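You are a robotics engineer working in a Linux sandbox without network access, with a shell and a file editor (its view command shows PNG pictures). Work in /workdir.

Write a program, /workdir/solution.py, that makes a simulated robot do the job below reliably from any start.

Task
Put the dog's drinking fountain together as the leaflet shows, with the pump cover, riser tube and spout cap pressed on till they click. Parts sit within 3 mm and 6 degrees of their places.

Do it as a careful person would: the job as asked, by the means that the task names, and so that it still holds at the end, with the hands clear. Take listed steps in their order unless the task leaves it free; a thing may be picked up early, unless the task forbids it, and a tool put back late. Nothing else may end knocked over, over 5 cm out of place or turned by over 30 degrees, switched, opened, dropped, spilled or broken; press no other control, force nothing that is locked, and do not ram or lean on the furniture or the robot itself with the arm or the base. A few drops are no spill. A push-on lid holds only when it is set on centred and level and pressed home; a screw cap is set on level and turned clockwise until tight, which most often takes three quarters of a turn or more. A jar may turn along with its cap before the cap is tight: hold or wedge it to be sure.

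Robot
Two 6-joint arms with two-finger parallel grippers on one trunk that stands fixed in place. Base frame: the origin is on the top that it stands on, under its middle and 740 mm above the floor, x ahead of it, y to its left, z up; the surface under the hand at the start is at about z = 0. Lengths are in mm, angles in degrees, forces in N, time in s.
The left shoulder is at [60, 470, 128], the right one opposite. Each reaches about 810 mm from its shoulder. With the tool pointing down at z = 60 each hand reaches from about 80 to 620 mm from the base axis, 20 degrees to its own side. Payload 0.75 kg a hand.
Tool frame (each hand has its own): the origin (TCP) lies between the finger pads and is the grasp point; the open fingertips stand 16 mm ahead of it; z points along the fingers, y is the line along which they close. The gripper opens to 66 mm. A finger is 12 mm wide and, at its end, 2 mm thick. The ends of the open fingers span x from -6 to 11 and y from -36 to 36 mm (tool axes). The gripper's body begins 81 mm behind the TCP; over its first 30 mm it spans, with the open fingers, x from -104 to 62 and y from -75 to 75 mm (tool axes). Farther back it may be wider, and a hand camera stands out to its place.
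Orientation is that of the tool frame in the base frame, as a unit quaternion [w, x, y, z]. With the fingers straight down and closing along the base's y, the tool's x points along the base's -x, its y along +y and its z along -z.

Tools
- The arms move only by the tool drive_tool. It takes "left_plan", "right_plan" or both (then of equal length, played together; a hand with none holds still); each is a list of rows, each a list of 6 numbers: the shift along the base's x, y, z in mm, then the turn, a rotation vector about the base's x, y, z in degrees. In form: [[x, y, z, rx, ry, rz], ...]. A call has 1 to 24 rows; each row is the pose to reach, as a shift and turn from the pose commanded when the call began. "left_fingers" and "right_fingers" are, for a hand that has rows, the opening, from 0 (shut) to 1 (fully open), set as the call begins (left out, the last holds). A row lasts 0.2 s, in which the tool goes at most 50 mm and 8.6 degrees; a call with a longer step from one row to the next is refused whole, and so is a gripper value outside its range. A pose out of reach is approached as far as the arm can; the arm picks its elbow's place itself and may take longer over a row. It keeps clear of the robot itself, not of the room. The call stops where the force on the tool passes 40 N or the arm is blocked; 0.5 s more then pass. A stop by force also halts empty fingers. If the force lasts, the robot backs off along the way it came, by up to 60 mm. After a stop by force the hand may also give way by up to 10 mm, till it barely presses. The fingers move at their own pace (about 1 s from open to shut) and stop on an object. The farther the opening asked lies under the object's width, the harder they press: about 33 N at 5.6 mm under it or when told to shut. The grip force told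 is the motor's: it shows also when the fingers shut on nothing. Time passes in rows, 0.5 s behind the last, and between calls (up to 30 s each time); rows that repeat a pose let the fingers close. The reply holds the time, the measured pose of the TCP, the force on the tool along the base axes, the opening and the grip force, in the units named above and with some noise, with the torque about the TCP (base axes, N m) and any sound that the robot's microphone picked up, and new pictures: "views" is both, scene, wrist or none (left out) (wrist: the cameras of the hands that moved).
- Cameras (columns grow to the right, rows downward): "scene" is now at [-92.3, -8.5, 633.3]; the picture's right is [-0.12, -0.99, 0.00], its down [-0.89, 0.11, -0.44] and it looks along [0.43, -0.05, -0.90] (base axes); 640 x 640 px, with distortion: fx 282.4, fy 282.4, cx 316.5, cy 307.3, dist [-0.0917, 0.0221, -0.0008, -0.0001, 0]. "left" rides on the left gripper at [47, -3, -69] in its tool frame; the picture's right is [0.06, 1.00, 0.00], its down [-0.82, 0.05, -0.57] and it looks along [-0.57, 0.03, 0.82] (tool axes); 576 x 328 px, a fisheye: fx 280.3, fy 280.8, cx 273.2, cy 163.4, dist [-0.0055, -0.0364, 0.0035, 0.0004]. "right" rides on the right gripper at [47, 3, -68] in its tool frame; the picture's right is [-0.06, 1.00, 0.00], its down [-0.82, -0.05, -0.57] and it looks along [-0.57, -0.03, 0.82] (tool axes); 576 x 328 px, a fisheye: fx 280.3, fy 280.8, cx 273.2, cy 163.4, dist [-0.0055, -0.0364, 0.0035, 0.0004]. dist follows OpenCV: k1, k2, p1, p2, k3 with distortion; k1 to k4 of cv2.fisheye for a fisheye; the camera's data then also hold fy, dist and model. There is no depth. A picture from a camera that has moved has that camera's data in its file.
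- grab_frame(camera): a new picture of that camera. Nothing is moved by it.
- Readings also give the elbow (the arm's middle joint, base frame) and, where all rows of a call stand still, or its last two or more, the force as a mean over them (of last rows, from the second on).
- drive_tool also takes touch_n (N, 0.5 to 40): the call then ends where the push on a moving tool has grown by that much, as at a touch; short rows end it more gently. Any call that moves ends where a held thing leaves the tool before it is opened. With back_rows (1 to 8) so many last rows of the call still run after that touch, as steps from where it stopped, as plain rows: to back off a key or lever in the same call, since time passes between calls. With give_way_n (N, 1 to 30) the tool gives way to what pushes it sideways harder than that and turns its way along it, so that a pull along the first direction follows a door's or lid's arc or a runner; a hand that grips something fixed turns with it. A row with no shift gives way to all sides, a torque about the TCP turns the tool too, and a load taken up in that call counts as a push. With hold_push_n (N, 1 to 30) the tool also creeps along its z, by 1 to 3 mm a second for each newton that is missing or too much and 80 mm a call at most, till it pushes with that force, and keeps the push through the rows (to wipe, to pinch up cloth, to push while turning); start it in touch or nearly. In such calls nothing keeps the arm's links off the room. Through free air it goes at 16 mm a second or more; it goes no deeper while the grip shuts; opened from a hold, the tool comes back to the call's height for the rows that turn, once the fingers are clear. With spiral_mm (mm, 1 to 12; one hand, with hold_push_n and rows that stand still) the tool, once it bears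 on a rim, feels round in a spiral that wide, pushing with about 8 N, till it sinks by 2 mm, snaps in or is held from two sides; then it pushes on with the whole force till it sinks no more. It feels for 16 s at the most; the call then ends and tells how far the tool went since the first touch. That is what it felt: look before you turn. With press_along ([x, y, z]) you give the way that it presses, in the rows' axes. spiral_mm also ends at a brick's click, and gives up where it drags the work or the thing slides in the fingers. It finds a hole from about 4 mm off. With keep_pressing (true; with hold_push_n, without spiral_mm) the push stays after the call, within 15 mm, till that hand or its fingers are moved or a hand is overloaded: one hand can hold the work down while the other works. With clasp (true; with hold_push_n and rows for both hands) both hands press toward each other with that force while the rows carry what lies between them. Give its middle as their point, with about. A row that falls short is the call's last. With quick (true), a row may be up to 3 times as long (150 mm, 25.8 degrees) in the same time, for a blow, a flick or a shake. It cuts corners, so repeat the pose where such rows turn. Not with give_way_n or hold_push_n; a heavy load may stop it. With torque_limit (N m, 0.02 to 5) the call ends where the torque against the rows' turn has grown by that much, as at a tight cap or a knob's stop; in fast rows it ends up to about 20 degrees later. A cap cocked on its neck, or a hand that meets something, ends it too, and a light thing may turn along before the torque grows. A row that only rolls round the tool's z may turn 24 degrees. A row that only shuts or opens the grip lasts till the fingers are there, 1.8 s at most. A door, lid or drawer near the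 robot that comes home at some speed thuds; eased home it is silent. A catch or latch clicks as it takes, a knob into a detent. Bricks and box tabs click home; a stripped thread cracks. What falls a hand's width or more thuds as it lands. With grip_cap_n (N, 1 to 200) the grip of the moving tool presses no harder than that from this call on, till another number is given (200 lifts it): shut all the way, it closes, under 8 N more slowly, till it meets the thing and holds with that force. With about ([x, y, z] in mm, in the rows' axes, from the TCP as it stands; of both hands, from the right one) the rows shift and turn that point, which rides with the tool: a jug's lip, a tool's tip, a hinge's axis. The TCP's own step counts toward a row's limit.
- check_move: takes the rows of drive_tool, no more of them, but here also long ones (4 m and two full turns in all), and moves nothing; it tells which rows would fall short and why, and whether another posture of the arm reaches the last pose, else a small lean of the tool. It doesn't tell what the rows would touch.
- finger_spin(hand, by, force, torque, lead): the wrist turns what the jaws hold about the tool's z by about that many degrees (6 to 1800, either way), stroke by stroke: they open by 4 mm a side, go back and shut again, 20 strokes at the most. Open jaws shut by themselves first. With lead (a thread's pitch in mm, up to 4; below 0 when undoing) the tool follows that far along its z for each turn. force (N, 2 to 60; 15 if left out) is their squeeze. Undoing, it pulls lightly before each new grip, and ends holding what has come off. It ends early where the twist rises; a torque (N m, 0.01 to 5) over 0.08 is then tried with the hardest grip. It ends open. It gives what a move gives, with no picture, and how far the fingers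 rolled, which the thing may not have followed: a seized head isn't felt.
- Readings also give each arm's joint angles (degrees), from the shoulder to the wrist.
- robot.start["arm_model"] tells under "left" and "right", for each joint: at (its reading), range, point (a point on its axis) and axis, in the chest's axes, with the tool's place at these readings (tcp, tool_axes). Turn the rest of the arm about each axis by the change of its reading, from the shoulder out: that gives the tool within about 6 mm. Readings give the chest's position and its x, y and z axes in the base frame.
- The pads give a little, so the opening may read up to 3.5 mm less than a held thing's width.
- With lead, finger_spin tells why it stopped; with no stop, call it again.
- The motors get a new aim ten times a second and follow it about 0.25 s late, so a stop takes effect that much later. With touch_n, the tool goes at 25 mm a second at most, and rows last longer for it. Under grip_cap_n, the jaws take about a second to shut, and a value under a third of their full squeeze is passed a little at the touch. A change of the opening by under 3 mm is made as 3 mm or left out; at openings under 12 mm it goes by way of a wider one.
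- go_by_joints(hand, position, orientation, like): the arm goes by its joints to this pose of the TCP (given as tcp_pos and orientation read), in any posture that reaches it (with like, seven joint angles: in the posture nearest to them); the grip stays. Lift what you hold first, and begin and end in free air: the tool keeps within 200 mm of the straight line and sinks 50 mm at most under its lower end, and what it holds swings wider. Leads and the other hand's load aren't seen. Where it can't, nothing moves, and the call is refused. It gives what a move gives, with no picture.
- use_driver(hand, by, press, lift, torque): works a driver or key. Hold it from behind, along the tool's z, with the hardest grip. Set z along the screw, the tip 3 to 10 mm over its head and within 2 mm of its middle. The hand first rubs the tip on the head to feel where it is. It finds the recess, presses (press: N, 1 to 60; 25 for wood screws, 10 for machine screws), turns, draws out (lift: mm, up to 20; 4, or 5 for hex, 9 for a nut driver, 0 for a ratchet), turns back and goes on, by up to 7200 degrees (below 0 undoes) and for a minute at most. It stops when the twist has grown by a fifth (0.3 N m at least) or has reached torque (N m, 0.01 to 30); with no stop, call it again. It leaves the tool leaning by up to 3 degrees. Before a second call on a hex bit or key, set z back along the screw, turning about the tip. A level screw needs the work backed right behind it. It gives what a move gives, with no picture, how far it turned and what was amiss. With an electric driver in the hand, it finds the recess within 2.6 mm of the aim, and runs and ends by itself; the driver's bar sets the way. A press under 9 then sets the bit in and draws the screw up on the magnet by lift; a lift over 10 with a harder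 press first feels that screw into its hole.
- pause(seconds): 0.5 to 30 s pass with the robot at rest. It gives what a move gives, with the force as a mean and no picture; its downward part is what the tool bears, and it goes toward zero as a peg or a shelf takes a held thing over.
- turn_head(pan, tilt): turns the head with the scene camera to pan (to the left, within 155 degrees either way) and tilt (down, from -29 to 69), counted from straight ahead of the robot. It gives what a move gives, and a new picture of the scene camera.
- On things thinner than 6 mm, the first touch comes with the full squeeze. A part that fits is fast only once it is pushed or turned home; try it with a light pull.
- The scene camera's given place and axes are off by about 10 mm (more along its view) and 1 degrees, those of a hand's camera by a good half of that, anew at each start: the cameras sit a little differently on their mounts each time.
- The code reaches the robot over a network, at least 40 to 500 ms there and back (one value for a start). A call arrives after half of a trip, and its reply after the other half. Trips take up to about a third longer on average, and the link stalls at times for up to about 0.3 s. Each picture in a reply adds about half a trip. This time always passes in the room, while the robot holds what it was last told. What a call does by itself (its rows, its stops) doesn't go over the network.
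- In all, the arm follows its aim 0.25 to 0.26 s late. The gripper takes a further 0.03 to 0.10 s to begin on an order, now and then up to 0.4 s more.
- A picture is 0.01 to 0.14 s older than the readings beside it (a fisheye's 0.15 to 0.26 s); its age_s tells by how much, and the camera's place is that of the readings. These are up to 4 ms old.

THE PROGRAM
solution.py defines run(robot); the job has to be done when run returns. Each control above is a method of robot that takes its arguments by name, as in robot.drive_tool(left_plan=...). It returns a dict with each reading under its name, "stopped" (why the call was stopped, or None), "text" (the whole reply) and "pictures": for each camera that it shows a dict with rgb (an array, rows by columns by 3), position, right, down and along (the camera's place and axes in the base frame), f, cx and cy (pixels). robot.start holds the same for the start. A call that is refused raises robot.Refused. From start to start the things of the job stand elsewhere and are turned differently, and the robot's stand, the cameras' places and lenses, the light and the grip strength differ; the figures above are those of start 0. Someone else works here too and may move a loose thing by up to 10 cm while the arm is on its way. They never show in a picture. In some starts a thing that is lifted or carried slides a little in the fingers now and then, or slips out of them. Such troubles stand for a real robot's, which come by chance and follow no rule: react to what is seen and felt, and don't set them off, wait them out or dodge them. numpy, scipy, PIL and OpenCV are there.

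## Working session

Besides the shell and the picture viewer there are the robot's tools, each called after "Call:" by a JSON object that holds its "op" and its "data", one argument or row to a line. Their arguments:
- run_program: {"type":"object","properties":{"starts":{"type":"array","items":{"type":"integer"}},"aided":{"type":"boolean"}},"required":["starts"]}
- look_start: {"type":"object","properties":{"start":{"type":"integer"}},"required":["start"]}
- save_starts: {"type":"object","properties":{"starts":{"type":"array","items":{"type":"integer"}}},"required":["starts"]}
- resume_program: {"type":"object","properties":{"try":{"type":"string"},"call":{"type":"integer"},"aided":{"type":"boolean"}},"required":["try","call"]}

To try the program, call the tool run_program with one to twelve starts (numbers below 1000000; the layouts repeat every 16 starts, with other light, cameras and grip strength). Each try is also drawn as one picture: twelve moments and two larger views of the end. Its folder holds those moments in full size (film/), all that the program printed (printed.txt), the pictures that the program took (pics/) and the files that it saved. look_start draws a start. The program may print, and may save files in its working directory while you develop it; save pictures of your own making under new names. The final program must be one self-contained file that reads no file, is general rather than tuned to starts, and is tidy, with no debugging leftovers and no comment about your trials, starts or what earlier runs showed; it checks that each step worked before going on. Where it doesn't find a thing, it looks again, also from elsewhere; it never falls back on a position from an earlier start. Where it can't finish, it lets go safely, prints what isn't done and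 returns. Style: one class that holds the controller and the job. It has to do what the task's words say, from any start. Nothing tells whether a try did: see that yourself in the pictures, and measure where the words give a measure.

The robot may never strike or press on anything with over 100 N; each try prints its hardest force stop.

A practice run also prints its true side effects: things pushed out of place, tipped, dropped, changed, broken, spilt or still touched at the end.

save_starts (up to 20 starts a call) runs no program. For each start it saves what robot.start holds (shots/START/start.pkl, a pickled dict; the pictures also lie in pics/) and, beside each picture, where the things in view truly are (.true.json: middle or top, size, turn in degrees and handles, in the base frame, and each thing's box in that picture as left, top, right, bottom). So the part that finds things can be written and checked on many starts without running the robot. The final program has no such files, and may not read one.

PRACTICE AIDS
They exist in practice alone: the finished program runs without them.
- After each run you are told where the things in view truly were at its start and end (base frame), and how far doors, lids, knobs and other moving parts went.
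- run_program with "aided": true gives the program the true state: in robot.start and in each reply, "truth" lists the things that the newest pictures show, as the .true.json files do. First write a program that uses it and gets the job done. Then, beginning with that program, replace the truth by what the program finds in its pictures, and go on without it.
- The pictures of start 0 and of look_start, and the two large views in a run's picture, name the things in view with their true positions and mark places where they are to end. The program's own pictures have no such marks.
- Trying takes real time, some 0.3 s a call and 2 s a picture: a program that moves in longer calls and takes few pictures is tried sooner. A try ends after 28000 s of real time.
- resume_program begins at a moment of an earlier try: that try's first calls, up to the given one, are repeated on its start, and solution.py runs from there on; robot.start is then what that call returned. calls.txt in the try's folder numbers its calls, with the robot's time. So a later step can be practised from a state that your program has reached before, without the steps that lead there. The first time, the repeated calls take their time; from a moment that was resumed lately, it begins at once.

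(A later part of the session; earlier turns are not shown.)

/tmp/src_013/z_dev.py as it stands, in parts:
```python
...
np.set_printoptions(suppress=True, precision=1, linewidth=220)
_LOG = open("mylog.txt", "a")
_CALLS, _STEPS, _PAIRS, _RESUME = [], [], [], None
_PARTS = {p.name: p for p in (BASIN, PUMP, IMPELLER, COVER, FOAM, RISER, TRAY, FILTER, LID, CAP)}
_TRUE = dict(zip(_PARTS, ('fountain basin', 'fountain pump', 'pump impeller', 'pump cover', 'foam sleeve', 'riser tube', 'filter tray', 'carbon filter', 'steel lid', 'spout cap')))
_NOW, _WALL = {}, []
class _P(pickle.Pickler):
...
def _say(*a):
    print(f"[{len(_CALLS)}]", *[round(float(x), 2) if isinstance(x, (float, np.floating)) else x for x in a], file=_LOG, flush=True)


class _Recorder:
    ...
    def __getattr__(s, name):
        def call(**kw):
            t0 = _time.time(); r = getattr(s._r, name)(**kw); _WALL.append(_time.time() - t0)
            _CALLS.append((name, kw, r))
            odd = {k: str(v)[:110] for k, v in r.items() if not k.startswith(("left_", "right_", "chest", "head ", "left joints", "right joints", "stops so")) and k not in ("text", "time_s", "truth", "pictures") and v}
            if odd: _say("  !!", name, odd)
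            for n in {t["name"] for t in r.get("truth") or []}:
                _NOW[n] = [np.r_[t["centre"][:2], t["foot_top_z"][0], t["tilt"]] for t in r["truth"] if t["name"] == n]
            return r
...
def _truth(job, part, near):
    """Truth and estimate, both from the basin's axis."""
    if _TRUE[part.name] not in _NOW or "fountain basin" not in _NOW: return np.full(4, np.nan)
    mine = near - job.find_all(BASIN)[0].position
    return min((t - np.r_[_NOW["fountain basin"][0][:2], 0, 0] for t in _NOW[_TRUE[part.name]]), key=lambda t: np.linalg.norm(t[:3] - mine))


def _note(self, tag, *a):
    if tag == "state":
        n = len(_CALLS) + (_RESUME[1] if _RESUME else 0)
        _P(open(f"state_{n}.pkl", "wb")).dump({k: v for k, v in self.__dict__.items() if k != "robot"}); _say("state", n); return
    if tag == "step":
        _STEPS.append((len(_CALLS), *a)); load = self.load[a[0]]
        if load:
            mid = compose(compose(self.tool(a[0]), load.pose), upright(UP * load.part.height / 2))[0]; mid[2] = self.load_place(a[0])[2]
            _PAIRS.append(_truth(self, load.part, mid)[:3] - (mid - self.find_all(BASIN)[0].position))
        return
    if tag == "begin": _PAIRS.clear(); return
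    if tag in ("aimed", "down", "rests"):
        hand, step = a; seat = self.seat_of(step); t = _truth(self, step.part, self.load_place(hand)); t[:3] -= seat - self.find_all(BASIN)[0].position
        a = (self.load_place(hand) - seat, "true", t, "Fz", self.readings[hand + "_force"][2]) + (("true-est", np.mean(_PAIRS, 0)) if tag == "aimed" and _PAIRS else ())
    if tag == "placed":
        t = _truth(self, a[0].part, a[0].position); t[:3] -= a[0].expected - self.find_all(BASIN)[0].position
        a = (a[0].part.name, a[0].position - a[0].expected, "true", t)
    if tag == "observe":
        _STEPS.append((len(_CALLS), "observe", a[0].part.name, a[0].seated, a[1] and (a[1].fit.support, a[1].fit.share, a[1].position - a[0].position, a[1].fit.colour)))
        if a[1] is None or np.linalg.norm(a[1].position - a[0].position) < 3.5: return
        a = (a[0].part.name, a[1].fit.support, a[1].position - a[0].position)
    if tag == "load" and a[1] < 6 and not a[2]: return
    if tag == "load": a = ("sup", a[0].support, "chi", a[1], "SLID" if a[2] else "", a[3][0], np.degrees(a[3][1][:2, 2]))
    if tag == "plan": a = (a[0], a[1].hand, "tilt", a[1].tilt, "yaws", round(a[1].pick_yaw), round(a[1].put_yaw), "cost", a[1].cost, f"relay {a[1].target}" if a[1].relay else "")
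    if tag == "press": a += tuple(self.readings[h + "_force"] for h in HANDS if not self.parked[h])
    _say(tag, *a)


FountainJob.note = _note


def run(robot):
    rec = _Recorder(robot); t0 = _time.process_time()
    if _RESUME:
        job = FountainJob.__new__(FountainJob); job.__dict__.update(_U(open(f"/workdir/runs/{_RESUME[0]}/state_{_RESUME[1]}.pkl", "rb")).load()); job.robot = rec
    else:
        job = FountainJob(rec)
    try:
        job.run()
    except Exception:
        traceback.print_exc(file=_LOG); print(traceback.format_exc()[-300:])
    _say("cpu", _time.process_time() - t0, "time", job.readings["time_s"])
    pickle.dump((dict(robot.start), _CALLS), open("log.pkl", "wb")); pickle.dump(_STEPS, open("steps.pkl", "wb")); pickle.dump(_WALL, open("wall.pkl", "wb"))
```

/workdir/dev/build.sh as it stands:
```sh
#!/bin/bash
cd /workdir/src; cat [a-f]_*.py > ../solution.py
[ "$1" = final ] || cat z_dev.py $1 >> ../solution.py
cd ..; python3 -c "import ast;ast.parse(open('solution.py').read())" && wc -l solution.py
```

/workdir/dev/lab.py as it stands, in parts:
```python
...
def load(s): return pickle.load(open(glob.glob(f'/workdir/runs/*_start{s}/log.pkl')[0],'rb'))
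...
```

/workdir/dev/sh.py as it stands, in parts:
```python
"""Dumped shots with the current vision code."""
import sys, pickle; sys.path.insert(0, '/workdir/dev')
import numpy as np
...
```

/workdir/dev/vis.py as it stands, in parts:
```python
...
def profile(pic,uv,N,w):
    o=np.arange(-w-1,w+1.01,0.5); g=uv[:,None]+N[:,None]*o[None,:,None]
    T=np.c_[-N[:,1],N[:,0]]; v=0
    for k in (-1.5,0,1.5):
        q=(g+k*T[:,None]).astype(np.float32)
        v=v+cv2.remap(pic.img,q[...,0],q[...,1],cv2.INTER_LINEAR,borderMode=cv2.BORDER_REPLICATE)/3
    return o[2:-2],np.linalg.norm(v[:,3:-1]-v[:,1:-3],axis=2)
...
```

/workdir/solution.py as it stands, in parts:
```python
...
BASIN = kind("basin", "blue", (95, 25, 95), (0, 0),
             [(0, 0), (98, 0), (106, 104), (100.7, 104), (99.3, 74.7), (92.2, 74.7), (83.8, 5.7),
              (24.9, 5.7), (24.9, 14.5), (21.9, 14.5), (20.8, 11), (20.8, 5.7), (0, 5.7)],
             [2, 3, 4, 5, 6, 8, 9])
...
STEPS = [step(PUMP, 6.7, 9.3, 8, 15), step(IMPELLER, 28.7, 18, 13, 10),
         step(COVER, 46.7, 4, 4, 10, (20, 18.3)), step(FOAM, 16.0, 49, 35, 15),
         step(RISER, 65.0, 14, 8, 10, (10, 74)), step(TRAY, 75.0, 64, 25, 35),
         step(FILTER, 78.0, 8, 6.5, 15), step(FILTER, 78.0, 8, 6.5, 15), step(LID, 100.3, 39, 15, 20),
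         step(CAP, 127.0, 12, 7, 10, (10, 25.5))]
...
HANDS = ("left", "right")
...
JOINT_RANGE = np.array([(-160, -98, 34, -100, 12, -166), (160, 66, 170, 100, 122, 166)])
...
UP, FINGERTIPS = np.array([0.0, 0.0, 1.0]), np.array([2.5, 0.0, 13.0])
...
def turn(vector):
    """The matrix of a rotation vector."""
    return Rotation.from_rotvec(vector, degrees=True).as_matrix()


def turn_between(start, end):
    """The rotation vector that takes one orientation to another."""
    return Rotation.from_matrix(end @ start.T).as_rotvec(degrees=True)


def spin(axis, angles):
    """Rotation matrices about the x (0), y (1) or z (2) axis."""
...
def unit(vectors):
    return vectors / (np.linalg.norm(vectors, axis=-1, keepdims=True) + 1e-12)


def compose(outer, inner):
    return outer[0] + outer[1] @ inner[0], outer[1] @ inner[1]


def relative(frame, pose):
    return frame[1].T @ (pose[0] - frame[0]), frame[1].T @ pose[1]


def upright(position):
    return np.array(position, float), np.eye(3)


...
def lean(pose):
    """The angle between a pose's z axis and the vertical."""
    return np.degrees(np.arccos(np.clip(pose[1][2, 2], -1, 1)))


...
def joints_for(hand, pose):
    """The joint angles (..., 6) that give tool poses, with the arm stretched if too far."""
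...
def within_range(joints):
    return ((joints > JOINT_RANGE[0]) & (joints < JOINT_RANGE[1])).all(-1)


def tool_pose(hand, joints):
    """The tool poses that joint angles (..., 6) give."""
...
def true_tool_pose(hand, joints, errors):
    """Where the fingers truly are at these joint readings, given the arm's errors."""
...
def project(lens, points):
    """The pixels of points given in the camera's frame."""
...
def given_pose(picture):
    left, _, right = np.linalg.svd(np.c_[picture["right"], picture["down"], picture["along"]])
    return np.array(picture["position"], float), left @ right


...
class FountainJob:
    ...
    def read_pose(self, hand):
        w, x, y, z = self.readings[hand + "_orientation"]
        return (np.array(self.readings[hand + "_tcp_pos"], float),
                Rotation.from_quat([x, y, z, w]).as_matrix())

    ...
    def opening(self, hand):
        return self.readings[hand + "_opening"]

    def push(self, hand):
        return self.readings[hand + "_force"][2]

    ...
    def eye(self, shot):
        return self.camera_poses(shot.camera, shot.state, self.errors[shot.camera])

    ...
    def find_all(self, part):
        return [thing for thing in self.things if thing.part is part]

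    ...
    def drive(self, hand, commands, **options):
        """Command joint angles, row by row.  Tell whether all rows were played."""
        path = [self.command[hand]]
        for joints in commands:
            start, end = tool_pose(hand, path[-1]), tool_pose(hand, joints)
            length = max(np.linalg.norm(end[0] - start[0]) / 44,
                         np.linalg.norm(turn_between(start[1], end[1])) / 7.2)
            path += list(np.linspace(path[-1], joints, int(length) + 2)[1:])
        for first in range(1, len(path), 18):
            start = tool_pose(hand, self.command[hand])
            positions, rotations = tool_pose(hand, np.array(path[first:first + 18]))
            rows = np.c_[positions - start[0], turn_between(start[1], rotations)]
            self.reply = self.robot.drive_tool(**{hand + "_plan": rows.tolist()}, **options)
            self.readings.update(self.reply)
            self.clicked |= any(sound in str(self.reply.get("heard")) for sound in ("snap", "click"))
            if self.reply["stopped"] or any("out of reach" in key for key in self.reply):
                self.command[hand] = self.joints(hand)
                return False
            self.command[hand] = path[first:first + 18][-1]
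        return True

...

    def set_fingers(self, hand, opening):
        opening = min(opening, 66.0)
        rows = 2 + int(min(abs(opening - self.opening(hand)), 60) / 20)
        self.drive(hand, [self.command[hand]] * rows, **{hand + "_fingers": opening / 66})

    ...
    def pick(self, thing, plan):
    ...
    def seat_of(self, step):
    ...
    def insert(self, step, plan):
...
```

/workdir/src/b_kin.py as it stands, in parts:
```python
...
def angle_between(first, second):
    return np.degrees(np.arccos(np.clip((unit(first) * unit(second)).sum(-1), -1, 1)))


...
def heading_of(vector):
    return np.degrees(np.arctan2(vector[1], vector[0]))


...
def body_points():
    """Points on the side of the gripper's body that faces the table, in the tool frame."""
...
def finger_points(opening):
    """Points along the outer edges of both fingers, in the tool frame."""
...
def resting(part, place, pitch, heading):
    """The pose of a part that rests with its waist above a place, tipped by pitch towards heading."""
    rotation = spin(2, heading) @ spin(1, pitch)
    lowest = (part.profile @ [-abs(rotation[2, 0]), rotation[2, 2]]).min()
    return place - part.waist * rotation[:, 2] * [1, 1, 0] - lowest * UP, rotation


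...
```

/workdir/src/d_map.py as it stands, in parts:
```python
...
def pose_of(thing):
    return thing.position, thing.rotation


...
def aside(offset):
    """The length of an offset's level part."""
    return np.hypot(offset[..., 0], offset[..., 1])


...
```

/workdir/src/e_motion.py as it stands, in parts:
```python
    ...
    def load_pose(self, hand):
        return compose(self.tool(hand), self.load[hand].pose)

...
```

```bash
cd /workdir && python3 - <<'E'
s=open('src/z_dev.py').read()
a=s.index('def _note(self'); b=s.index('FountainJob.note = _note')
s=s[:a]+'''def _pose_text(job, part, pose):
    mid = pose[0] + pose[1][:, 2] * part.height / 2
    t = _truth(job, part, mid); b = job.find_all(BASIN)[0].position
    return (part.name, "mid", mid, "lean", lean(pose), "head", heading_of(pose[1][:, 2]), "true", t + np.r_[b, 0])


def _note(self, tag, *a):
    if tag == "state":
        n = len(_CALLS) + (_RESUME[1] if _RESUME else 0)
        _P(open(f"state_{n}.pkl", "wb")).dump({k: v for k, v in self.__dict__.items() if k not in ("robot", "recent")}); _say("state", n, STEPS[self.done].part.name if self.done < 10 else ""); return
    if tag == "step":
        _STEPS.append((len(_CALLS), *a)); load = self.load[a[0]]
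        if load:
            pose = self.load_pose(a[0]); mid = compose(pose, upright(UP * load.part.height / 2))[0]; mid[2] = pose[0][2]
            _PAIRS.append(_truth(self, load.part, mid)[:3] - (mid - self.find_all(BASIN)[0].position))
        return
    if tag == "begin": _PAIRS.clear(); return
    if tag in ("aimed", "down", "rests"):
        hand, step = a; seat = self.seat_of(step); p = self.load_pose(hand)[0]; t = _truth(self, step.part, p); t[:3] -= seat - self.find_all(BASIN)[0].position
        a = (p - seat, "true", t, "Fz", self.push(hand)) + (("true-est", np.mean(_PAIRS, 0)) if tag == "aimed" and _PAIRS else ())
    if tag == "placed":
        thing, seen, colour = a; t = _truth(self, thing.part, thing.position); t[:3] -= thing.expected - self.find_all(BASIN)[0].position
        a = (thing.part.name, *((seen.pose[0] - thing.position, "lean", lean(seen.pose), "sup", seen.fit.support) if seen else ("UNSEEN",)), "col", colour, "true", t)
    if tag == "observe":
        thing, seen, shot = a
        _STEPS.append((len(_CALLS), "observe", thing.part.name, thing.seated, seen and (seen.fit.support, seen.fit.length, seen.pose[0] - thing.position, seen.fit.colour)))
        if seen and np.linalg.norm(seen.pose[0] - thing.position) < 3.5: return
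        a = (thing.part.name, *((seen.fit.support, seen.pose[0] - thing.position) if seen else ("UNSEEN",)))
    if tag == "load" and a[1] < 6 and not a[2]: return
    if tag == "load": a = ("sup", a[0].support, "chi", a[1], "SLID" if a[2] else "", a[3][0], np.degrees(a[3][1][:2, 2]))
    if tag == "plan":
        p = a[1]; a = (a[0], p.pick.hand, "tilts", p.pick.tilt, p.put.tilt, "yaws", round(p.pick.yaw), round(p.put.yaw), "cost", p.cost, f"relay {p.put.pose[0]} lean {lean(p.put.pose):.0f}" if p.relay else "")
    if tag == "route":
        if a[0].gap > 14 and len(a[0].corners) == 2: return
        a = ("gap", a[0].gap, "corners", len(a[0].corners), [c[0] for c in a[0].corners])
    if tag == "guess":
        _STEPS.append((len(_CALLS), "guess", a[0], a[1], [(s.fit.support, s.fit.colour, s.fit.length) for s in a[2]])); return
    if tag == "inspect":
        g = sorted([(round(s[2], 1), round(lean(s[3])), round(heading_of(s[3][1][:, 2]))) for s in _STEPS if s[0] == len(_CALLS) and s[1] == "guess"], reverse=True)[:5]
        a = (a[1], *(_pose_text(self, a[0], pose_of(a[2])) if a[2] else (a[0].name, "NONE", "true", _truth(self, a[0], a[1]) + np.r_[self.find_all(BASIN)[0].position, 0])), str(g).replace("np.float64", ""))
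    if tag == "press": a += tuple(self.readings[h + "_force"] for h in HANDS if not self.parked[h])
    _say(tag, *a)


'''+s[b:]
s=s.replace('''job.robot = rec
''','''job.robot, job.recent = rec, []
''')
s=s.replace('''    try:
        job.run()''','''    try:
        _MAIN(job)''').replace('''def run(robot):
    rec''','''def _MAIN(job):
    job.run()


def run(robot):
    rec''')
open('src/z_dev.py','w').write(s)
E
cat > dev/world.py <<'E'
"""A rough offline stand-in for the simulator: ray-cast pictures, quasi-static contact, scripted troubles."""
import sys, os, pickle, glob, numpy as np, cv2, importlib.util
from types import SimpleNamespace as NS
from scipy.spatial.transform import Rotation
def load_solution(path='/workdir/solution.py'):
    spec = importlib.util.spec_from_file_location('sol', path); S = importlib.util.module_from_spec(spec); spec.loader.exec_module(S); return S
TRUE = ('fountain basin', 'fountain pump', 'pump impeller', 'pump cover', 'foam sleeve', 'riser tube', 'filter tray', 'carbon filter', 'steel lid', 'spout cap')
RGB = dict(blue=(70, 120, 185), black=(38, 38, 42), red=(200, 30, 28), grey=(135, 137, 142), yellow=(225, 205, 85), white=(240, 240, 244), green=(45, 135, 75), orange=(235, 115, 25))
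def layout(n):
    L = pickle.load(open(glob.glob(f'/workdir/runs/*_start{16 + n % 16}/log.pkl')[0], 'rb')); T = {}
    for t, r in L:
        for x in r.get('truth') or []: T[(x['name'], round(x['centre'][0]), round(x['centre'][1]))] = x
    return L[0][1], list(T.values())
def rays(lens, shape):
    v, u = np.mgrid[:shape[0], :shape[1]]; x, y = (u - lens['cx']) / lens['f'], (v - lens['cy']) / lens['fy']; k = lens['dist']
    if lens['model'] == 'fisheye':
        r = np.hypot(x, y) + 1e-9; a = r.copy()
        for _ in range(12): a2 = a * a; a = r / (1 + a2 * (k[0] + a2 * (k[1] + a2 * (k[2] + a2 * k[3]))))
        return np.dstack([np.sin(a) * x / r, np.sin(a) * y / r, np.cos(a)])
    p = cv2.undistortPointsIter(np.dstack([x, y]).reshape(-1, 1, 2), np.eye(3), np.array(k), None, None, (1, 30, 0)).reshape(shape[0], shape[1], 2)
    p = np.dstack([p, np.ones(shape[:2])]); return p / np.linalg.norm(p, axis=2, keepdims=True)
class World:
    class Refused(Exception): pass
    def __init__(s, S, n, seed=0, trouble=None):
        s.S, s.rng, s.trouble, s.n, s.t, s.events, s.seen_events = S, np.random.default_rng(seed), trouble, 0, 0.0, [], set()
        st, T = layout(n); s.parts = dict(zip(TRUE, (S.BASIN, S.PUMP, S.IMPELLER, S.COVER, S.FOAM, S.RISER, S.TRAY, S.FILTER, S.LID, S.CAP)))
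        s.things = [NS(name=x['name'], part=s.parts[x['name']], pos=np.array([*x['centre'][:2], 0.]), R=S.spin(2, x['yaw']), engaged=False, clicked=False, need=s.rng.uniform(8, 26)) for x in T if x['name'] in s.parts]
        l = [x for x in T if x['name'] == 'leaflet'][0]; s.leaf = (np.array([*l['centre'][:2], 0]) + S.spin(2, l['yaw'] + 90) @ [-96, 0, 0], S.spin(2, l['yaw'] + 90))
        s.lens = {c: {k: v for k, v in p.items() if k != 'rgb'} for c, p in st['pictures'].items()}; s.rays = {c: rays(s.lens[c], st['pictures'][c]['rgb'].shape) for c in s.lens}
        s.arm = {}
        for h in S.HANDS:
            w, x, y, z = st[h + '_orientation']; pose = np.array(st[h + '_tcp_pos'], float), Rotation.from_quat([x, y, z, w]).as_matrix(); m = S.relative(pose, S.given_pose(s.lens[h]))
            s.arm[h] = NS(q=S.joints_for(h, pose), cmd=pose, op=66., want=66., err=S.ARM_SPREAD * s.rng.normal(0, .5, 20), given=m, held=None, rel=None, F=0.,
                          mount=S.compose(m, (s.rng.normal(0, 1, 3) * [2.5, 2.5, 6], S.turn(s.rng.normal(0, .4, 3)))))
        s.head_err = (s.rng.normal(0, 1, 3) * [5, 5, 10], S.turn(s.rng.normal(0, .6, 3))); s.head = S.given_pose(s.lens['scene']); s.heard = []
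        s.wood = (cv2.GaussianBlur(s.rng.normal(0, 1, (1500, 1500)).astype(np.float32), (0, 0), sigmaX=1.5, sigmaY=25) * .35 + 1)
        s.start = s.reply(['left', 'right', 'scene'])
    def get(s, part): return [t for t in s.things if t.part is part]
    def say(s, text, once=None):
        if once is None or (once, s.n // 6) not in s.seen_events: s.events.append(f'[{s.n}] {text}'); s.S._say('   WORLD', text) if hasattr(s.S, '_say') else print(s.events[-1])
        s.seen_events.add((once, s.n // 6))
    def tool(s, h): return s.S.true_tool_pose(h, s.arm[h].q, s.arm[h].err)
    # ---- pictures
    def render(s, cam, eye):
        S = s.S; D = s.rays[cam] @ eye[1].T; o = eye[0]; shape = D.shape; D = D.reshape(-1, 3)
        t = np.where(D[:, 2] < -1e-3, -o[2] / np.minimum(D[:, 2], -1e-3), 1e5); P = o + t[:, None] * D
        col = np.array([150, 120, 88.]) * s.wood[(P[:, 0] + 500).clip(0, 1499).astype(int), (P[:, 1] + 750).clip(0, 1499).astype(int)][:, None]
        col[(np.abs(P[:, 0] - 340) > 420) | (np.abs(P[:, 1]) > 700)] = (90, 92, 96)
        ol, Dl = (o - s.leaf[0]) @ s.leaf[1], D @ s.leaf[1]; a = np.radians(S.LEAFLET_LEAN); nl = np.array([np.cos(a), 0, -np.sin(a)]); tl = -(ol @ nl) / (Dl @ nl + 1e-9); Pl = ol + tl[:, None] * Dl
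        hit = (tl > 0) & (tl < t) & (np.abs(Pl[:, 1]) < 210) & (Pl[:, 2] > 0) & (Pl[:, 2] < 265); t[hit] = tl[hit]; col[hit] = (215, 215, 215)
        L = S.unit(np.array([.4, .3, .85]))
        pole = NS(part=NS(profile=np.array([(0, 0), (50, 0), (50, 55), (28, 55), (28, 500), (0, 500.)]), radius=50, height=500, colour='black'), pos=np.zeros(3), R=np.eye(3))
        for th in s.things + [pole]:
            part = th.part; c = th.pos + th.R[:, 2] * part.height / 2 - o; rad = np.hypot(part.radius, part.height / 2); along = D @ c
            idx = np.flatnonzero((c @ c - along ** 2 < rad ** 2) & (along > -rad))
            if not len(idx): continue
            p, d = (o - th.pos) @ th.R, D[idx] @ th.R; dz_ = np.where(np.abs(d[:, 2]) < 1e-6, 1e-6, d[:, 2]); best = t[idx].copy(); seg = np.full(len(idx), -1)
            prof = part.profile; delta = np.roll(prof, -1, 0) - prof
            for k, ((r0, z0), (dr, dz)) in enumerate(zip(prof, delta)):
                if r0 == 0 and dr == 0: continue
                t0, t1 = (z0 - p[2]) / dz_, dz / dz_; x0, y0, x1, y1 = p[0] + t0 * d[:, 0], p[1] + t0 * d[:, 1], t1 * d[:, 0], t1 * d[:, 1]
                A, B, C = x1 * x1 + y1 * y1 - dr * dr, x0 * x1 + y0 * y1 - r0 * dr, x0 * x0 + y0 * y0 - r0 * r0; A = np.where(np.abs(A) < 1e-12, 1e-12, A); Q = B * B - A * C; rt = np.sqrt(np.maximum(Q, 0))
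                for sh in ((-B + rt) / A, (-B - rt) / A):
                    tt = t0 + sh * t1; ok = (Q > 0) & (sh >= 0) & (sh <= 1) & (tt > 5) & (tt < best); best[ok] = tt[ok]; seg[ok] = k
            m = seg >= 0
            if not m.any(): continue
            X = p + best[m, None] * d[m]; rr = np.hypot(X[:, 0], X[:, 1]) + 1e-9; nn = S.unit(delta[seg[m]]); N = np.c_[X[:, 0] / rr * nn[:, 1], X[:, 1] / rr * nn[:, 1], -nn[:, 0]] @ th.R.T
            shade = (.5 + .36 * np.maximum(N @ L, 0) + .14 * np.abs((N * D[idx[m]]).sum(1))) * (1 - .07 * (seg[m] % 3))
            if part is S.TRAY:
                H = np.vstack([S.POCKET_HOLES + [55, 0, 0], S.POCKET_HOLES - [55, 0, 0]]); pd = np.hypot(np.abs(X[:, 0]) - 55, X[:, 1]); inp = (pd < 28) & (N[:, 2] > .9)
                Xf = X[inp] + d[m][inp] * ((3.2 - X[inp, 2]) / d[m][inp, 2])[:, None]
                shade[inp] *= np.where(np.linalg.norm(Xf[:, None, :2] - H[:, :2], axis=2).min(1) < 2, .3, .9) if inp.any() else 1
                best[np.flatnonzero(m)[inp]] += 7
            t[idx[m]] = best[m]; col[idx[m]] = np.array(RGB[part.colour], float) * shade[:, None]
        im = col.reshape(shape).clip(0, 255).astype(np.uint8)
        if cam != 'scene':
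            a = s.arm[cam]
            for side in (1, -1):
                c = ((S.FINGER + [0, a.op / 2, 0]) * [1, side, 1] - a.mount[0]) @ a.mount[1]; flat = c[:, :2] / np.maximum(c[:, 2:], 5); hull = cv2.convexHull(flat.astype(np.float32))[:, 0]
                ring = np.vstack([np.linspace(u, v, 24) for u, v in zip(hull, np.roll(hull, -1, 0))])
                cv2.fillPoly(im, [(S.project(s.lens[cam], np.c_[ring, np.ones(len(ring))]) * 16).round().astype(int)], (22, 22, 24), cv2.LINE_AA, 4)
        return (cv2.GaussianBlur(im.astype(np.float32), (0, 0), .8) + s.rng.normal(0, 2, shape)).clip(0, 255).astype(np.uint8)
    def reply(s, cams=(), stopped=None, **extra):
        S = s.S; r = dict(stopped=stopped, text='', time_s=s.t, **extra)
        if s.heard: r['heard'] = ', '.join(s.heard); s.heard = []
        for h, a in s.arm.items():
            p, R = S.tool_pose(h, a.q); x, y, z, w = Rotation.from_matrix(R).as_quat()
            r.update({h + '_tcp_pos': list(p.round(1)), h + '_orientation': [w, x, y, z], h + '_opening': round(a.op, 1), h + '_force': [0, 0, round(a.F + s.rng.uniform(0, 4), 1)]})
        r['pictures'] = {}
        for c in cams:
            given = s.head if c == 'scene' else S.compose(S.tool_pose(c, s.arm[c].q), s.arm[c].given); true = S.compose(s.head, s.head_err) if c == 'scene' else S.compose(s.tool(c), s.arm[c].mount)
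            r['pictures'][c] = dict(s.lens[c], position=given[0], right=given[1][:, 0], down=given[1][:, 1], along=given[1][:, 2], rgb=s.render(c, true))
        r['truth'] = [dict(name=t.name, centre=list(t.pos + t.R[:, 2] * t.part.height / 2), tilt=S.lean((0, t.R)), yaw=0, foot_top_z=[s.lowest(t), 0]) for t in s.things]
        return r
    def lowest(s, t): return t.pos[2] + (t.part.profile @ [-np.hypot(*t.R[:2, 2]), t.R[2, 2]]).min()
    def turn_head(s, pan, tilt):
        s.n += 1; s.t += 1.5; S = s.S; R = S.spin(2, pan) @ S.spin(1, tilt) @ np.array([[0, 0, 1], [-1, 0, 0], [0, -1, 0.]]); s.head = np.array([-82., 0, 642]), R
        return s.reply(['scene'])
    # ---- mechanics
    def seat(s, t):
        S = s.S; b = s.get(S.BASIN)[0].pos; i = [k for k, st in enumerate(S.STEPS) if st.part is t.part][0]; st = S.STEPS[i]
        if not all(any(u.engaged for u in s.get(o.part)) for o in S.STEPS[:i]): return st, None
        if t.part is S.FILTER:
            tray = s.get(S.TRAY)[0]; c = [tray.pos * [1, 1, 0] + k * 55 * tray.R[:, 0] * [1, 1, 0] + st.seat * S.UP for k in (1, -1)]
            c = [p for p in c if not any(u.engaged and u is not t and S.aside(u.pos - p) < 20 for u in s.get(S.FILTER))]
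            return st, min(c, key=lambda p: S.aside(p - t.pos))
        return st, b + st.seat * S.UP
    def top_at(s, P, skip):
        S = s.S; top = np.zeros(len(P)); who = np.full(len(P), -1)
        for i, u in enumerate(s.things):
            if u is skip or S.lean((0, u.R)) % 180 > 5: continue
            r = S.aside(P - u.pos); near = r < u.part.radius
            if near.any():
                a, b = u.part.profile * [1, u.R[2, 2]], np.roll(u.part.profile, -1, 0) * [1, u.R[2, 2]]; sh = (r[near, None] - a[:, 0]) / (b[:, 0] - a[:, 0] + 1e-9)
                z = np.where((sh >= 0) & (sh <= 1), a[:, 1] + sh * (b[:, 1] - a[:, 1]), -1e3).max(1) + u.pos[2]; k = np.flatnonzero(near)[z > top[near]]; top[k] = z[z > top[near]]; who[k] = i
        return top, who
    def rim(s, t):
        S = s.S; ring = S.spin(2, np.arange(0, 360, 20))[:, :, 0]
        return np.vstack([ring * r + z * S.UP for r, z in t.part.profile]) @ t.R.T + t.pos
    def penetration(s, t):
        """How far a thing lies below where it could rest."""
        S = s.S; st, seat = s.seat(t)
        if seat is not None and S.lean((0, t.R)) < 8:
            room = {S.FOAM: 4, S.TRAY: 3, S.LID: 3, S.PUMP: 2.5, S.FILTER: 2.5}.get(t.part, 2.0); off, up = S.aside(t.pos - seat), t.pos[2] - seat[2]
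            if up > st.depth + 1: t.engaged = False
            elif off < room: t.engaged = True
            if t.engaged: return -up + (1.8 if st.clicks and not t.clicked else 0)
            if off < 12: return st.depth - 1 - up
        P = s.rim(t); return (s.top_at(P, t)[0] - P[:, 2]).max()
    def drop(s, t, topple=None):
        S = s.S; pitch = S.lean((0, t.R)); pen = s.penetration(t)
        if t.engaged: t.pos = s.seat(t)[1] + np.r_[s.rng.normal(0, .4, 2), 1.8 if s.seat(t)[0].clicks and not t.clicked else 0]; t.R = S.spin(2, S.heading_of(t.R[:, 0])); return
        if pen < -12: s.say(f'{t.name} falls {-pen:.0f}')
        head = S.heading_of(t.R[:, 2]); place = (t.pos + t.R[:, 2] * t.part.waist) * [1, 1, 0]; pitch = 0 if pitch < 35 else 180 if pitch > 150 else 90
        if topple is not None: pitch, head = topple, s.rng.uniform(0, 360)
        if pitch == 90 and t.part is S.IMPELLER: pitch = 74
        if pitch == 90 and t.part is S.FILTER and topple is None and s.rng.random() < .2: pitch = 180
        yaw = S.heading_of(t.R[:, 0]); t.pos, t.R = S.resting(t.part, place, pitch, head if pitch else yaw); P = s.rim(t); t.pos[2] += (s.top_at(P, t)[0] - P[:, 2]).max()
    def inside(s, t, P, grow=0.):
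        Q = (P - t.pos) @ t.R; r = np.hypot(Q[:, 0], Q[:, 1]); k = np.flatnonzero((r < t.part.radius) & (Q[:, 2] > 0) & (Q[:, 2] < t.part.height))
        return [cv2.pointPolygonTest(t.part.profile.astype(np.float32), (r[i], Q[i, 2]), True) for i in k]
    def contact(s, h):
        S = s.S; a = s.arm[h]; T = s.tool(h); pen, who = -1e3, None
        if a.held: a.held.pos, a.held.R = S.compose(T, a.rel); pen, who = s.penetration(a.held), a.held
        P = np.array([(x, k * (a.op / 2 + y), 16) for x in (-2, 7) for y in (.3, 2.5) for k in (1, -1)]) @ T[1].T + T[0]; top, w = s.top_at(P, a.held); d = top - P[:, 2]; d[d > 14] = -1
        if d.max() > pen: pen, who = d.max(), s.things[w[d.argmax()]] if w[d.argmax()] >= 0 else None
        return pen, who
    def row(s, h, pose):
        S = s.S; a = s.arm[h]; qc = S.joints_for(h, pose); note = None
        if not S.within_range(qc + 0) and not ((qc > S.JOINT_RANGE[0] - 4) & (qc < S.JOINT_RANGE[1] + 4)).all(): s.say(f'{h} out of reach {qc.round()}'); return 'reach'
        a.q = np.clip(a.q, qc - S.PLAY, qc + S.PLAY); a.F = 0.
        for _ in range(2):
            pen, who = s.contact(h)
            if pen <= 0: break
            if pen > 25: s.say(f'COLLISION of held {who and who.name} by {pen:.0f}', 'held'); return 'force'
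            J = (S.true_tool_pose(h, a.q + .01 * np.eye(6), a.err)[0] - s.tool(h)[0]).T * 100; give = np.degrees(J[2]) / 1000 / S.STIFFNESS
            a.q = a.q + give * pen / (J[2] @ give); a.F = max(0., J[2] @ (a.q - qc) / (J[2] @ give) + 2, 4); s.contact(h)
            if who and who.engaged and s.seat(who)[0].clicks and not who.clicked and a.F > who.need:
                who.clicked = True; s.heard.append('snap'); who.pos = who.pos - [0, 0, 1.8]; a.q = a.q - give * pen / (J[2] @ give)
            else: break
        if a.F > 40: return 'force'
        T = s.tool(h); P = np.vstack([S.body_points(), S.finger_points(a.op)]) @ T[1].T + T[0]
        for t in s.things:
            d = s.inside(t, P) if t is not a.held and np.linalg.norm(t.pos - T[0]) < 330 else []
            if d and max(d) > 1.5: s.say(f'COLLISION {h} with {t.name} by {max(d):.1f}', t.name)
        if P[:, 2].min() < -2: s.say('COLLISION table', 'table')
        if (S.aside(P) < 29).any(): s.say('COLLISION pole', 'pole')
    def fingers(s, h):
        S = s.S; a = s.arm[h]; T = s.tool(h)
        if a.held:
            if a.want > a.held.part.width: t, a.held = a.held, None; s.drop(t); a.op = a.want
            return
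        if a.want < a.op:
            ys = np.arange(-a.op / 2, a.op / 2, 1.)
            for t in sorted(s.things, key=lambda t: -t.pos[2]):
                P = np.array([(2.5, y, z) for y in ys for z in (9, 13)]) @ T[1].T + T[0]; hit = np.array([bool(d) and d[0] > -1 for d in (s.inside(t, p[None]) for p in P)]) if np.linalg.norm(t.pos - T[0]) < 90 else np.zeros(1, bool)
                if hit.any() and t.part is not S.BASIN and a.want < (w := np.ptp(np.repeat(ys, 2)[hit]) + 1):
                    a.held = t; rel = S.relative(T, (t.pos, t.R)); axis = S.unit(rel[1][:, 2] * [1, 0, 1]); mid = rel[0] + rel[1][:, 2] * t.part.waist
                    R = S.turn(S.unit(np.cross(rel[1][:, 2], axis)) * S.angle_between(rel[1][:, 2], axis)) @ rel[1]; a.rel = (mid * [1, 0, 1] - R[:, 2] * t.part.waist, R)
                    a.op = max(a.want, t.part.width - 1.3) if t.part is not S.FOAM else a.want
                    if abs(w - t.part.width) > 6: a.op = w; s.say(f'odd grip on {t.name} {w:.0f}')
                    return
        a.op = a.want
    def slip(s, h, topple=None, scatter=0):
        a = s.arm[h]; t, a.held = a.held, None; t.pos = t.pos + np.r_[s.rng.normal(0, scatter, 2), 0]; s.drop(t, topple); a.op = a.want; s.say(f'SLIP {t.name} -> {t.pos.round()} lean {s.S.lean((0, t.R)):.0f}')
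    def shove(s, t, dist, topple=None):
        S = s.S
        for _ in range(500):
            d = S.spin(2, s.rng.uniform(0, 360))[:, 0] * dist; p = t.pos + d; mates = [u for u in s.things if t.part is S.BASIN and u.engaged]
            if S.aside(p) > 70 + t.part.radius and 60 < p[0] and ((p - s.leaf[0]) @ s.leaf[1])[0] < -t.part.radius - 5 and all(S.aside(p - u.pos) > u.part.radius + t.part.radius + 8 for u in s.things if u is not t and all(u is not m for m in mates) and u.pos[2] < 50):
                for u in mates + [t]: u.pos = u.pos + d
                if topple: s.drop(t, topple)
                s.say(f'SHOVE {t.name} by {d.round()} lean {S.lean((0, t.R)):.0f}'); return
            dist *= .995
    def drive_tool(s, views=None, **k):
        S = s.S; s.n += 1; s.t += .8; stop, extra = None, {}; hands = [h for h in S.HANDS if h + '_plan' in k]
        if s.n > 4000: raise SystemExit('too many calls')
        for h in hands:
            a = s.arm[h]; rows = np.array(k[h + '_plan']); steps = np.diff(np.vstack([np.zeros(6), rows]), axis=0); Rs = np.concatenate([np.eye(3)[None], S.turn(rows[:, 3:])])
            if len(rows) > 24 or not np.isfinite(rows).all() or np.linalg.norm(steps[:, :3], axis=1).max() > 50 or np.linalg.norm(S.turn_between(Rs[:-1].copy()[0], Rs[1:]), axis=1)[0] > 8.6 or not 0 <= k.get(h + '_fingers', 0) <= 1: s.say('REFUSED'); raise s.Refused('bad rows')
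            if h + '_fingers' in k: a.want = 66 * k[h + '_fingers']; s.fingers(h)
            start = a.cmd
            for r in rows:
                s.t += .2; a.cmd = start[0] + r[:3], S.turn(r[3:]) @ start[1]; why = s.row(h, a.cmd)
                if s.trouble: s.trouble(s, h)
                if why:
                    a.cmd = S.tool_pose(h, a.q); a.F = 0
                    if why == 'reach': extra['out of reach'] = True
                    else: stop = why
                    break
        return s.reply(hands if views == 'wrist' else (), stop, **extra)
    def verdict(s):
        S = s.S; bad = []
        for t in s.things:
            if t.part is not S.BASIN and not (t.engaged and (t.clicked or not s.seat(t)[0].clicks) and all(a.held is not t for a in s.arm.values())): bad.append(t.name)
        return bad
E
cat > dev/play.py <<'E'
"""play.py LAYOUT SEED [trouble ...]: run solution.py in the offline world.
troubles: move:part:dist[:pitch[:height]]  slip:part:phase:pitch  slide:part:mm:deg  basin:part:dist  hard:part:N"""
import sys, os, time; os.environ['OMP_NUM_THREADS'] = os.environ['OPENBLAS_NUM_THREADS'] = '1'; sys.path.insert(0, '/workdir/dev')
tag = '_'.join(sys.argv[1:]).replace(':', '-'); d = f'/tmp/play/{tag}'; os.makedirs(d, exist_ok=True); os.chdir(d); open('mylog.txt', 'w')
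from world import *
cv2.setNumThreads(1)
S = load_solution(os.environ.get('SOL', '/workdir/solution.py')); todo = [t.split(':') for t in sys.argv[3:]]; P = lambda n: getattr(S, n.upper())
def trouble(w, h):
    a = w.arm[h]; T = w.tool(h); b = w.get(S.BASIN)[0]
    for t in list(todo):
        k, part, v = t[0], P(t[1]), t[2:]; mine = [u for u in w.get(part) if not u.engaged]; held = a.held is not None and a.held.part is part
        if k == 'hard': todo.remove(t); w.get(part)[0].need = float(v[0])
        if k == 'move' and w.n > 30 and not a.held and a.op < 66.5 and mine and w.seat(mine[0])[1] is not None:
            u = min(mine, key=lambda u: S.aside(u.pos - T[0]))
            if S.aside(u.pos - T[0]) < 40 and T[0][2] < (float(v[2]) if len(v) > 2 else 130): todo.remove(t); w.shove(u, float(v[0]), int(v[1]) if len(v) > 1 else None)
        if k == 'basin' and held and a.held.pos[2] > 100: todo.remove(t); w.shove(b, float(v[0]))
        if k == 'slide' and held and a.held.pos[2] > 90:
            todo.remove(t); pad = np.array([2.5, 0, 8]); R = S.spin(1, float(v[1])); a.rel = (pad + R @ (a.rel[0] - pad) + [0, 0, float(v[0])], R @ a.rel[1]); w.say(f'SLIDE {part.name}')
        if k == 'slip' and held:
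            off = S.aside(a.held.pos - b.pos)
            if {'lift': a.held.pos[2] > 15, 'high': a.held.pos[2] > 100, 'in': off < 55 + 5 * (part is S.FILTER) and a.held.pos[2] > 100, 'seat': off < 3 and not a.held.engaged}[v[0]]:
                todo.remove(t); w.slip(h, int(v[1]) if len(v) > 1 else None, 10 * (v[0] != 'seat'))
w = World(S, int(sys.argv[1]), int(sys.argv[2]), trouble); t0 = time.time()
import io, contextlib; out = io.StringIO()
with contextlib.redirect_stdout(out):
    try: S.run(w)
    except SystemExit as e: print(e)
print(f'{tag}: calls {w.n} wall {time.time() - t0:.0f} unfitted {w.verdict()} unused {todo}'); print('  ' + ' | '.join(w.events)[:900]); print('  ' + out.getvalue().strip().replace('\n', ' | ')[-700:])
E
dev/build.sh && time python3 dev/play.py 3 0; cut -c1-220 /tmp/play/3_0/mylog.txt | head -60
```

```text
1861 solution.py
3_0: calls 46 wall 15 unfitted ['fountain pump', 'pump impeller', 'foam sleeve', 'filter tray', 'carbon filter', 'carbon filter', 'steel lid', 'pump cover', 'riser tube', 'spout cap'] unused []
  
  rld.py", line 124, in penetration |     room = {S.FOAM: 4, S.TRAY: 3, S.LID: 3, S.PUMP: 2.5, S.FILTER: 2.5}.get(t.part, 2.0); off, up = S.aside(t.pos - seat), t.pos[2] - seat[2] |            ^^^^^^^^^^^^^^^^^^^^^^^^^^^^^^^^^^^^^^^^^^^^^^^^^^^^^^^^^^^^ | TypeError: unhashable type: 'types.SimpleNamespace'
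[30] state 30 pump
[30] plan pump right tilts 5.0 5.0 yaws 80 60 cost 1.08 
Traceback (most recent call last):
  File "/workdir/solution.py", line 1857, in run
    _MAIN(job)
    ~~~~~^^^^^
  File "/workdir/solution.py", line 1847, in _MAIN
    job.run()
    ~~~~~~~^^
  File "/workdir/solution.py", line 1738, in run
    self.do_step(step)
    ~~~~~~~~~~~~^^^^^^
  File "/workdir/solution.py", line 1713, in do_step
    if self.fit_part(step):
       ~~~~~~~~~~~~~^^^^^^
  File "/workdir/solution.py", line 1671, in fit_part
    self.pick(thing, plan.pick)
    ~~~~~~~~~^^^^^^^^^^^^^^^^^^
  File "/workdir/solution.py", line 1518, in pick
    self.set_fingers(hand, part.squeeze)
    ~~~~~~~~~~~~~~~~^^^^^^^^^^^^^^^^^^^^
  File "/workdir/solution.py", line 1142, in set_fingers
    self.drive(hand, [self.command[hand]] * rows, **{hand + "_fingers": opening / 66})
    ~~~~~~~~~~^^^^^^^^^^^^^^^^^^^^^^^^^^^^^^^^^^^^^^^^^^^^^^^^^^^^^^^^^^^^^^^^^^^^^^^^
  File "/workdir/solution.py", line 1011, in drive
    reply = self.take(self.robot.drive_tool(**{hand + "_plan": rows.tolist()}, **options))
                      ~~~~~~~~~~~~~~~~~~~~~^^^^^^^^^^^^^^^^^^^^^^^^^^^^^^^^^^^^^^^^^^^^^^
  File "/workdir/solution.py", line 1782, in call
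    t0 = _time.time(); r = getattr(s._r, name)(**kw); _WALL.append(_time.time() - t0)
                           ~~~~~~~~~~~~~~~~~~~^^^^^^
  File "/workdir/dev/world.py", line 204, in drive_tool
    s.t += .2; a.cmd = start[0] + r[:3], S.turn(r[3:]) @ start[1]; why = s.row(h, a.cmd)
                                                                         ~~~~~^^^^^^^^^^
  File "/workdir/dev/world.py", line 153, in row
    pen, who = s.contact(h)
               ~~~~~~~~~^^^
  File "/workdir/dev/world.py", line 144, in contact
    if a.held: a.held.pos, a.held.R = S.compose(T, a.rel); pen, who = s.penetration(a.held), a.held
                                                                      ~~~~~~~~~~~~~^^^^^^^^
  File "/workdir/dev/world.py", line 124, in penetration
    room = {S.FOAM: 4, S.TRAY: 3, S.LID: 3, S.PUMP: 2.5, S.FILTER: 2.5}.get(t.part, 2.0); off, up = S.aside(t.pos - seat), t.pos[2] - seat[2]
           ^^^^^^^^^^^^^^^^^^^^^^^^^^^^^^^^^^^^^^^^^^^^^^^^^^^^^^^^^^^^
TypeError: unhashable type: 'types.SimpleNamespace'
[45] cpu 14.59 time 79.3
real	0m16.225s
user	0m15.528s
sys	0m0.362s
```

```bash
cd /workdir && sed -i 's/room = {S.FOAM: 4, S.TRAY: 3, S.LID: 3, S.PUMP: 2.5, S.FILTER: 2.5}.get(t.part, 2.0)/room = {"foam sleeve": 4, "filter tray": 3, "steel lid": 3, "pump": 2.5, "carbon filter": 2.5}.get(t.part.name, 2.0)/' dev/world.py && (python3 dev/play.py 3 0 & python3 dev/play.py 0 0; wait); cut -c1-200 /tmp/play/3_0/mylog.txt | head -120
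```

```text
0_0: calls 135 wall 35 unfitted ['fountain pump', 'pump impeller', 'foam sleeve', 'filter tray', 'carbon filter', 'carbon filter', 'steel lid', 'pump cover', 'riser tube', 'spout cap'] unused []
  
  lace. | Trouble with the pump: no hand can take the pump to its place. | Trouble with the pump: no hand can take the pump to its place. | Trouble with the pump: no hand can take the pump to its place. | Trouble with the pump: no hand can take the pump to its place. | Trouble with the pump: no hand can take the pump to its place. | Trouble with the pump: no hand can take the pump to its place. | Trouble with the pump: no hand can take the pump to its place. | Trouble with the pump: no hand can take the pump to its place. | Giving up: the pump could not be fitted. | Not fitted: pump, impeller, pump cover, foam sleeve, riser tube, filter tray, carbon filter, carbon filter, steel lid, spout cap.
3_0: calls 504 wall 83 unfitted ['filter tray', 'carbon filter', 'carbon filter', 'steel lid', 'riser tube', 'spout cap'] unused []
  
  er tube to its place. | Trouble with the riser tube: no hand can take the riser tube to its place. | Trouble with the riser tube: no hand can take the riser tube to its place. | Trouble with the riser tube: no hand can take the riser tube to its place. | Trouble with the riser tube: no hand can take the riser tube to its place. | Trouble with the riser tube: no hand can take the riser tube to its place. | Trouble with the riser tube: no hand can take the riser tube to its place. | Trouble with the riser tube: no hand can take the riser tube to its place. | Giving up: the riser tube could not be fitted. | Not fitted: riser tube, filter tray, carbon filter, carbon filter, steel lid, spout cap.
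[30] state 30 pump
[30] plan pump right tilts 5.0 5.0 yaws 80 60 cost 1.08 
[46] grip [ 0.5 -0.1  0.7] 38.7
[60] aimed [-0.1  0.  12.6] true [-0.  -0.1 12.7  0.2] Fz 3.0 true-est [-0.  -0.1  0.2]
[64] down [ 0.   0.1 -0.3] true [-0.   0.  -0.1  0.2] Fz 12.0
[64] rests [ 0.   0.1 -0.3] true [-0.   0.  -0.1  0.2] Fz 12.0
[68] placed pump [-0.4 -0.2 -0.2] lean 0.12 sup 0.62 col 1.0 true [-0.3 -0.2  0.   0. ]
[68] state 68 impeller
[68] plan impeller left tilts 0.0 0.0 yaws 290 280 cost 0.01 relay [136.  64.   0.] lean 0
[75] observe impeller 0.8 [-0.8  1.2  3.8]
[85] grip [-0.   0.2  0.5] 21.7
[87] load sup 0.78 chi 7.25 SLID [2.1 0.2 4.5] [-10.1  -0.1]
[91] load sup 0.89 chi 12.89 SLID [3.1 0.2 6.4] [-13.4  -0.1]
[100] observe impeller 0.88 [-0.2  0.3  4.2]
[100] plan impeller right tilts 0.0 0.0 yaws 80 60 cost 0.0 
[108] observe impeller 0.8 [-0.4 -0.6  4.2]
[118] grip [-0.1  0.   0.6] 21.7
[133] aimed [-0.  -0.  20.8] true [ 0.1  0.2 21.2  0.4] Fz 2.3 true-est [0.1 0.3 0.4]
[138] down [-0.1 -0.1  0.5] true [-0.   0.1  0.9  0.4] Fz 1.9
[138] rests [-0.1 -0.1  0.5] true [-0.   0.1  0.9  0.4] Fz 1.9
[142] placed impeller [-0.  -1.4  6.5] lean 2.54 sup 0.79 col 1.0 true [ 0.7 -0.2  0.   0. ]
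[153] tips [ 0.  -0.1 -0.4] 3.4
[156] placed impeller [-0.1 -1.6  6.3] lean 2.01 sup 0.79 col 1.0 true [ 0.7 -0.2  0.   0. ]
[156] state 156 pump cover
[156] plan pump cover left tilts 0.0 0.0 yaws 290 280 cost 0.0 relay [136. -64.   0.] lean 0
[174] grip [-0.1  0.1  0.5] 38.7
[192] plan pump cover right tilts 0.0 0.0 yaws 80 60 cost 0.0 
[211] grip [-0.  -0.5  0.6] 38.7
[225] aimed [-0.  -0.   7.3] true [0.2 0.1 7.1 0.2] Fz 0.8 true-est [ 0.2  0.2 -0.2]
[229] down [0.5 0.7 1.9] true [0.6 0.8 1.7 0.3] Fz 14.8
[230] press 8.0 [ 0.2  0.3 -0. ] [ 0. -0.  0.] [0, 0, np.float64(11.3)]
[231] press 12.0 [-0.5 -0.7  0.1] [-0.2  0.   0.1] [0, 0, np.float64(14.2)]
[232]   !! drive_tool {'heard': 'snap'}
[232] press 16.0 [-0.7 -0.1 -1.8] [-0.4  0.2  0.1] [0, 0, np.float64(18.2)]
[233] rests [-0.2  0.6  0.1] true [-0.   0.8 -0.   0.2] Fz 3.5
[237] placed pump cover [ 0.3 -0.8  0.1] lean 0.09 sup 0.9 col 1.0 true [ 0.4 -0.6  0.   0. ]
[237] state 237 foam sleeve
[237] plan foam sleeve left tilts 0.0 0.0 yaws 30 280 cost 1.42 relay [152.  48.   0.] lean 0
[254] grip [-0.2  0.1  0.7] 55.5
[274] plan foam sleeve right tilts 0.0 0.0 yaws 80 60 cost 0.36 
[292] grip [ 0.  -0.2  0.8] 55.5
[307] aimed [ 0.   0.  51.7] true [ 0.1  0.1 51.8  0.3] Fz 3.6 true-est [0.1 0.1 0.1]
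[312] down [-0.  -0.1 34.4] true [ 0.   0.  34.4  0.3] Fz 3.9
[312] rests [-0.  -0.1 34.4] true [ 0.   0.  34.4  0.3] Fz 3.9
[316] placed foam sleeve [ 0.9 -0.6  0.1] lean 0.09 sup 0.85 col 0.94 true [ 0.9 -0.6  0.   0. ]
[316] state 316 riser tube
[316] plan riser tube left tilts 25.0 25.0 yaws 0 280 cost 15.78 relay [152.  16.   0.] lean 0
[323] observe riser tube UNSEEN
[323] MISHAP the riser tube is not where it was
[328] trace scene 0.51 [ 0.2  0.1 -0. ]
[341] inspect [563.8 155.4   0. ] riser tube NONE true [ 316.5 -197.7   -0.     0. ] []
[349] inspect [ 636. -260.    0.] riser tube NONE true [ 316.5 -197.7   -0.     0. ] []
[402] inspect [552. 152.   0.] riser tube mid [576.9 156.9  36.2] lean 130.31 head 177.98 true [ 316.5 -197.7   -0.     0. ] [((4.8), 135, 180), ((4.4), 74, -105)]
[402] MISHAP no hand can take the riser tube to its place
[407] trace scene 0.52 [ 0.2  0.1 -0. ]
[410] MISHAP no hand can take the riser tube to its place
[415] trace scene 0.51 [ 0.2  0.  -0. ]
[418] MISHAP no hand can take the riser tube to its place
[423] trace scene 0.52 [ 0.1  0.1 -0. ]
[427] MISHAP no hand can take the riser tube to its place
[433] trace scene 0.52 [0.1 0.1 0. ]
[436] MISHAP no hand can take the riser tube to its place
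[441] trace scene 0.52 [ 0.1  0.1 -0. ]
[444] MISHAP no hand can take the riser tube to its place
[449] trace scene 0.52 [0.1 0.1 0. ]
[453] MISHAP no hand can take the riser tube to its place
[459] trace scene 0.52 [ 0.2  0.  -0. ]
[462] MISHAP no hand can take the riser tube to its place
[467] trace scene 0.52 [0.2 0.  0. ]
[470] MISHAP no hand can take the riser tube to its place
[475] trace scene 0.52 [ 0.1  0.1 -0. ]
[478] MISHAP no hand can take the riser tube to its place
[483] trace scene 0.52 [ 0.1  0.1 -0. ]
[486] MISHAP no hand can take the riser tube to its place
[491] trace scene 0.52 [0.1 0.1 0. ]
[494] MISHAP no hand can take the riser tube to its place
[499] trace scene 0.51 [ 0.2  0.1 -0. ]
[502] MISHAP no hand can take the riser tube to its place
[504] cpu 81.47 time 827.3
```

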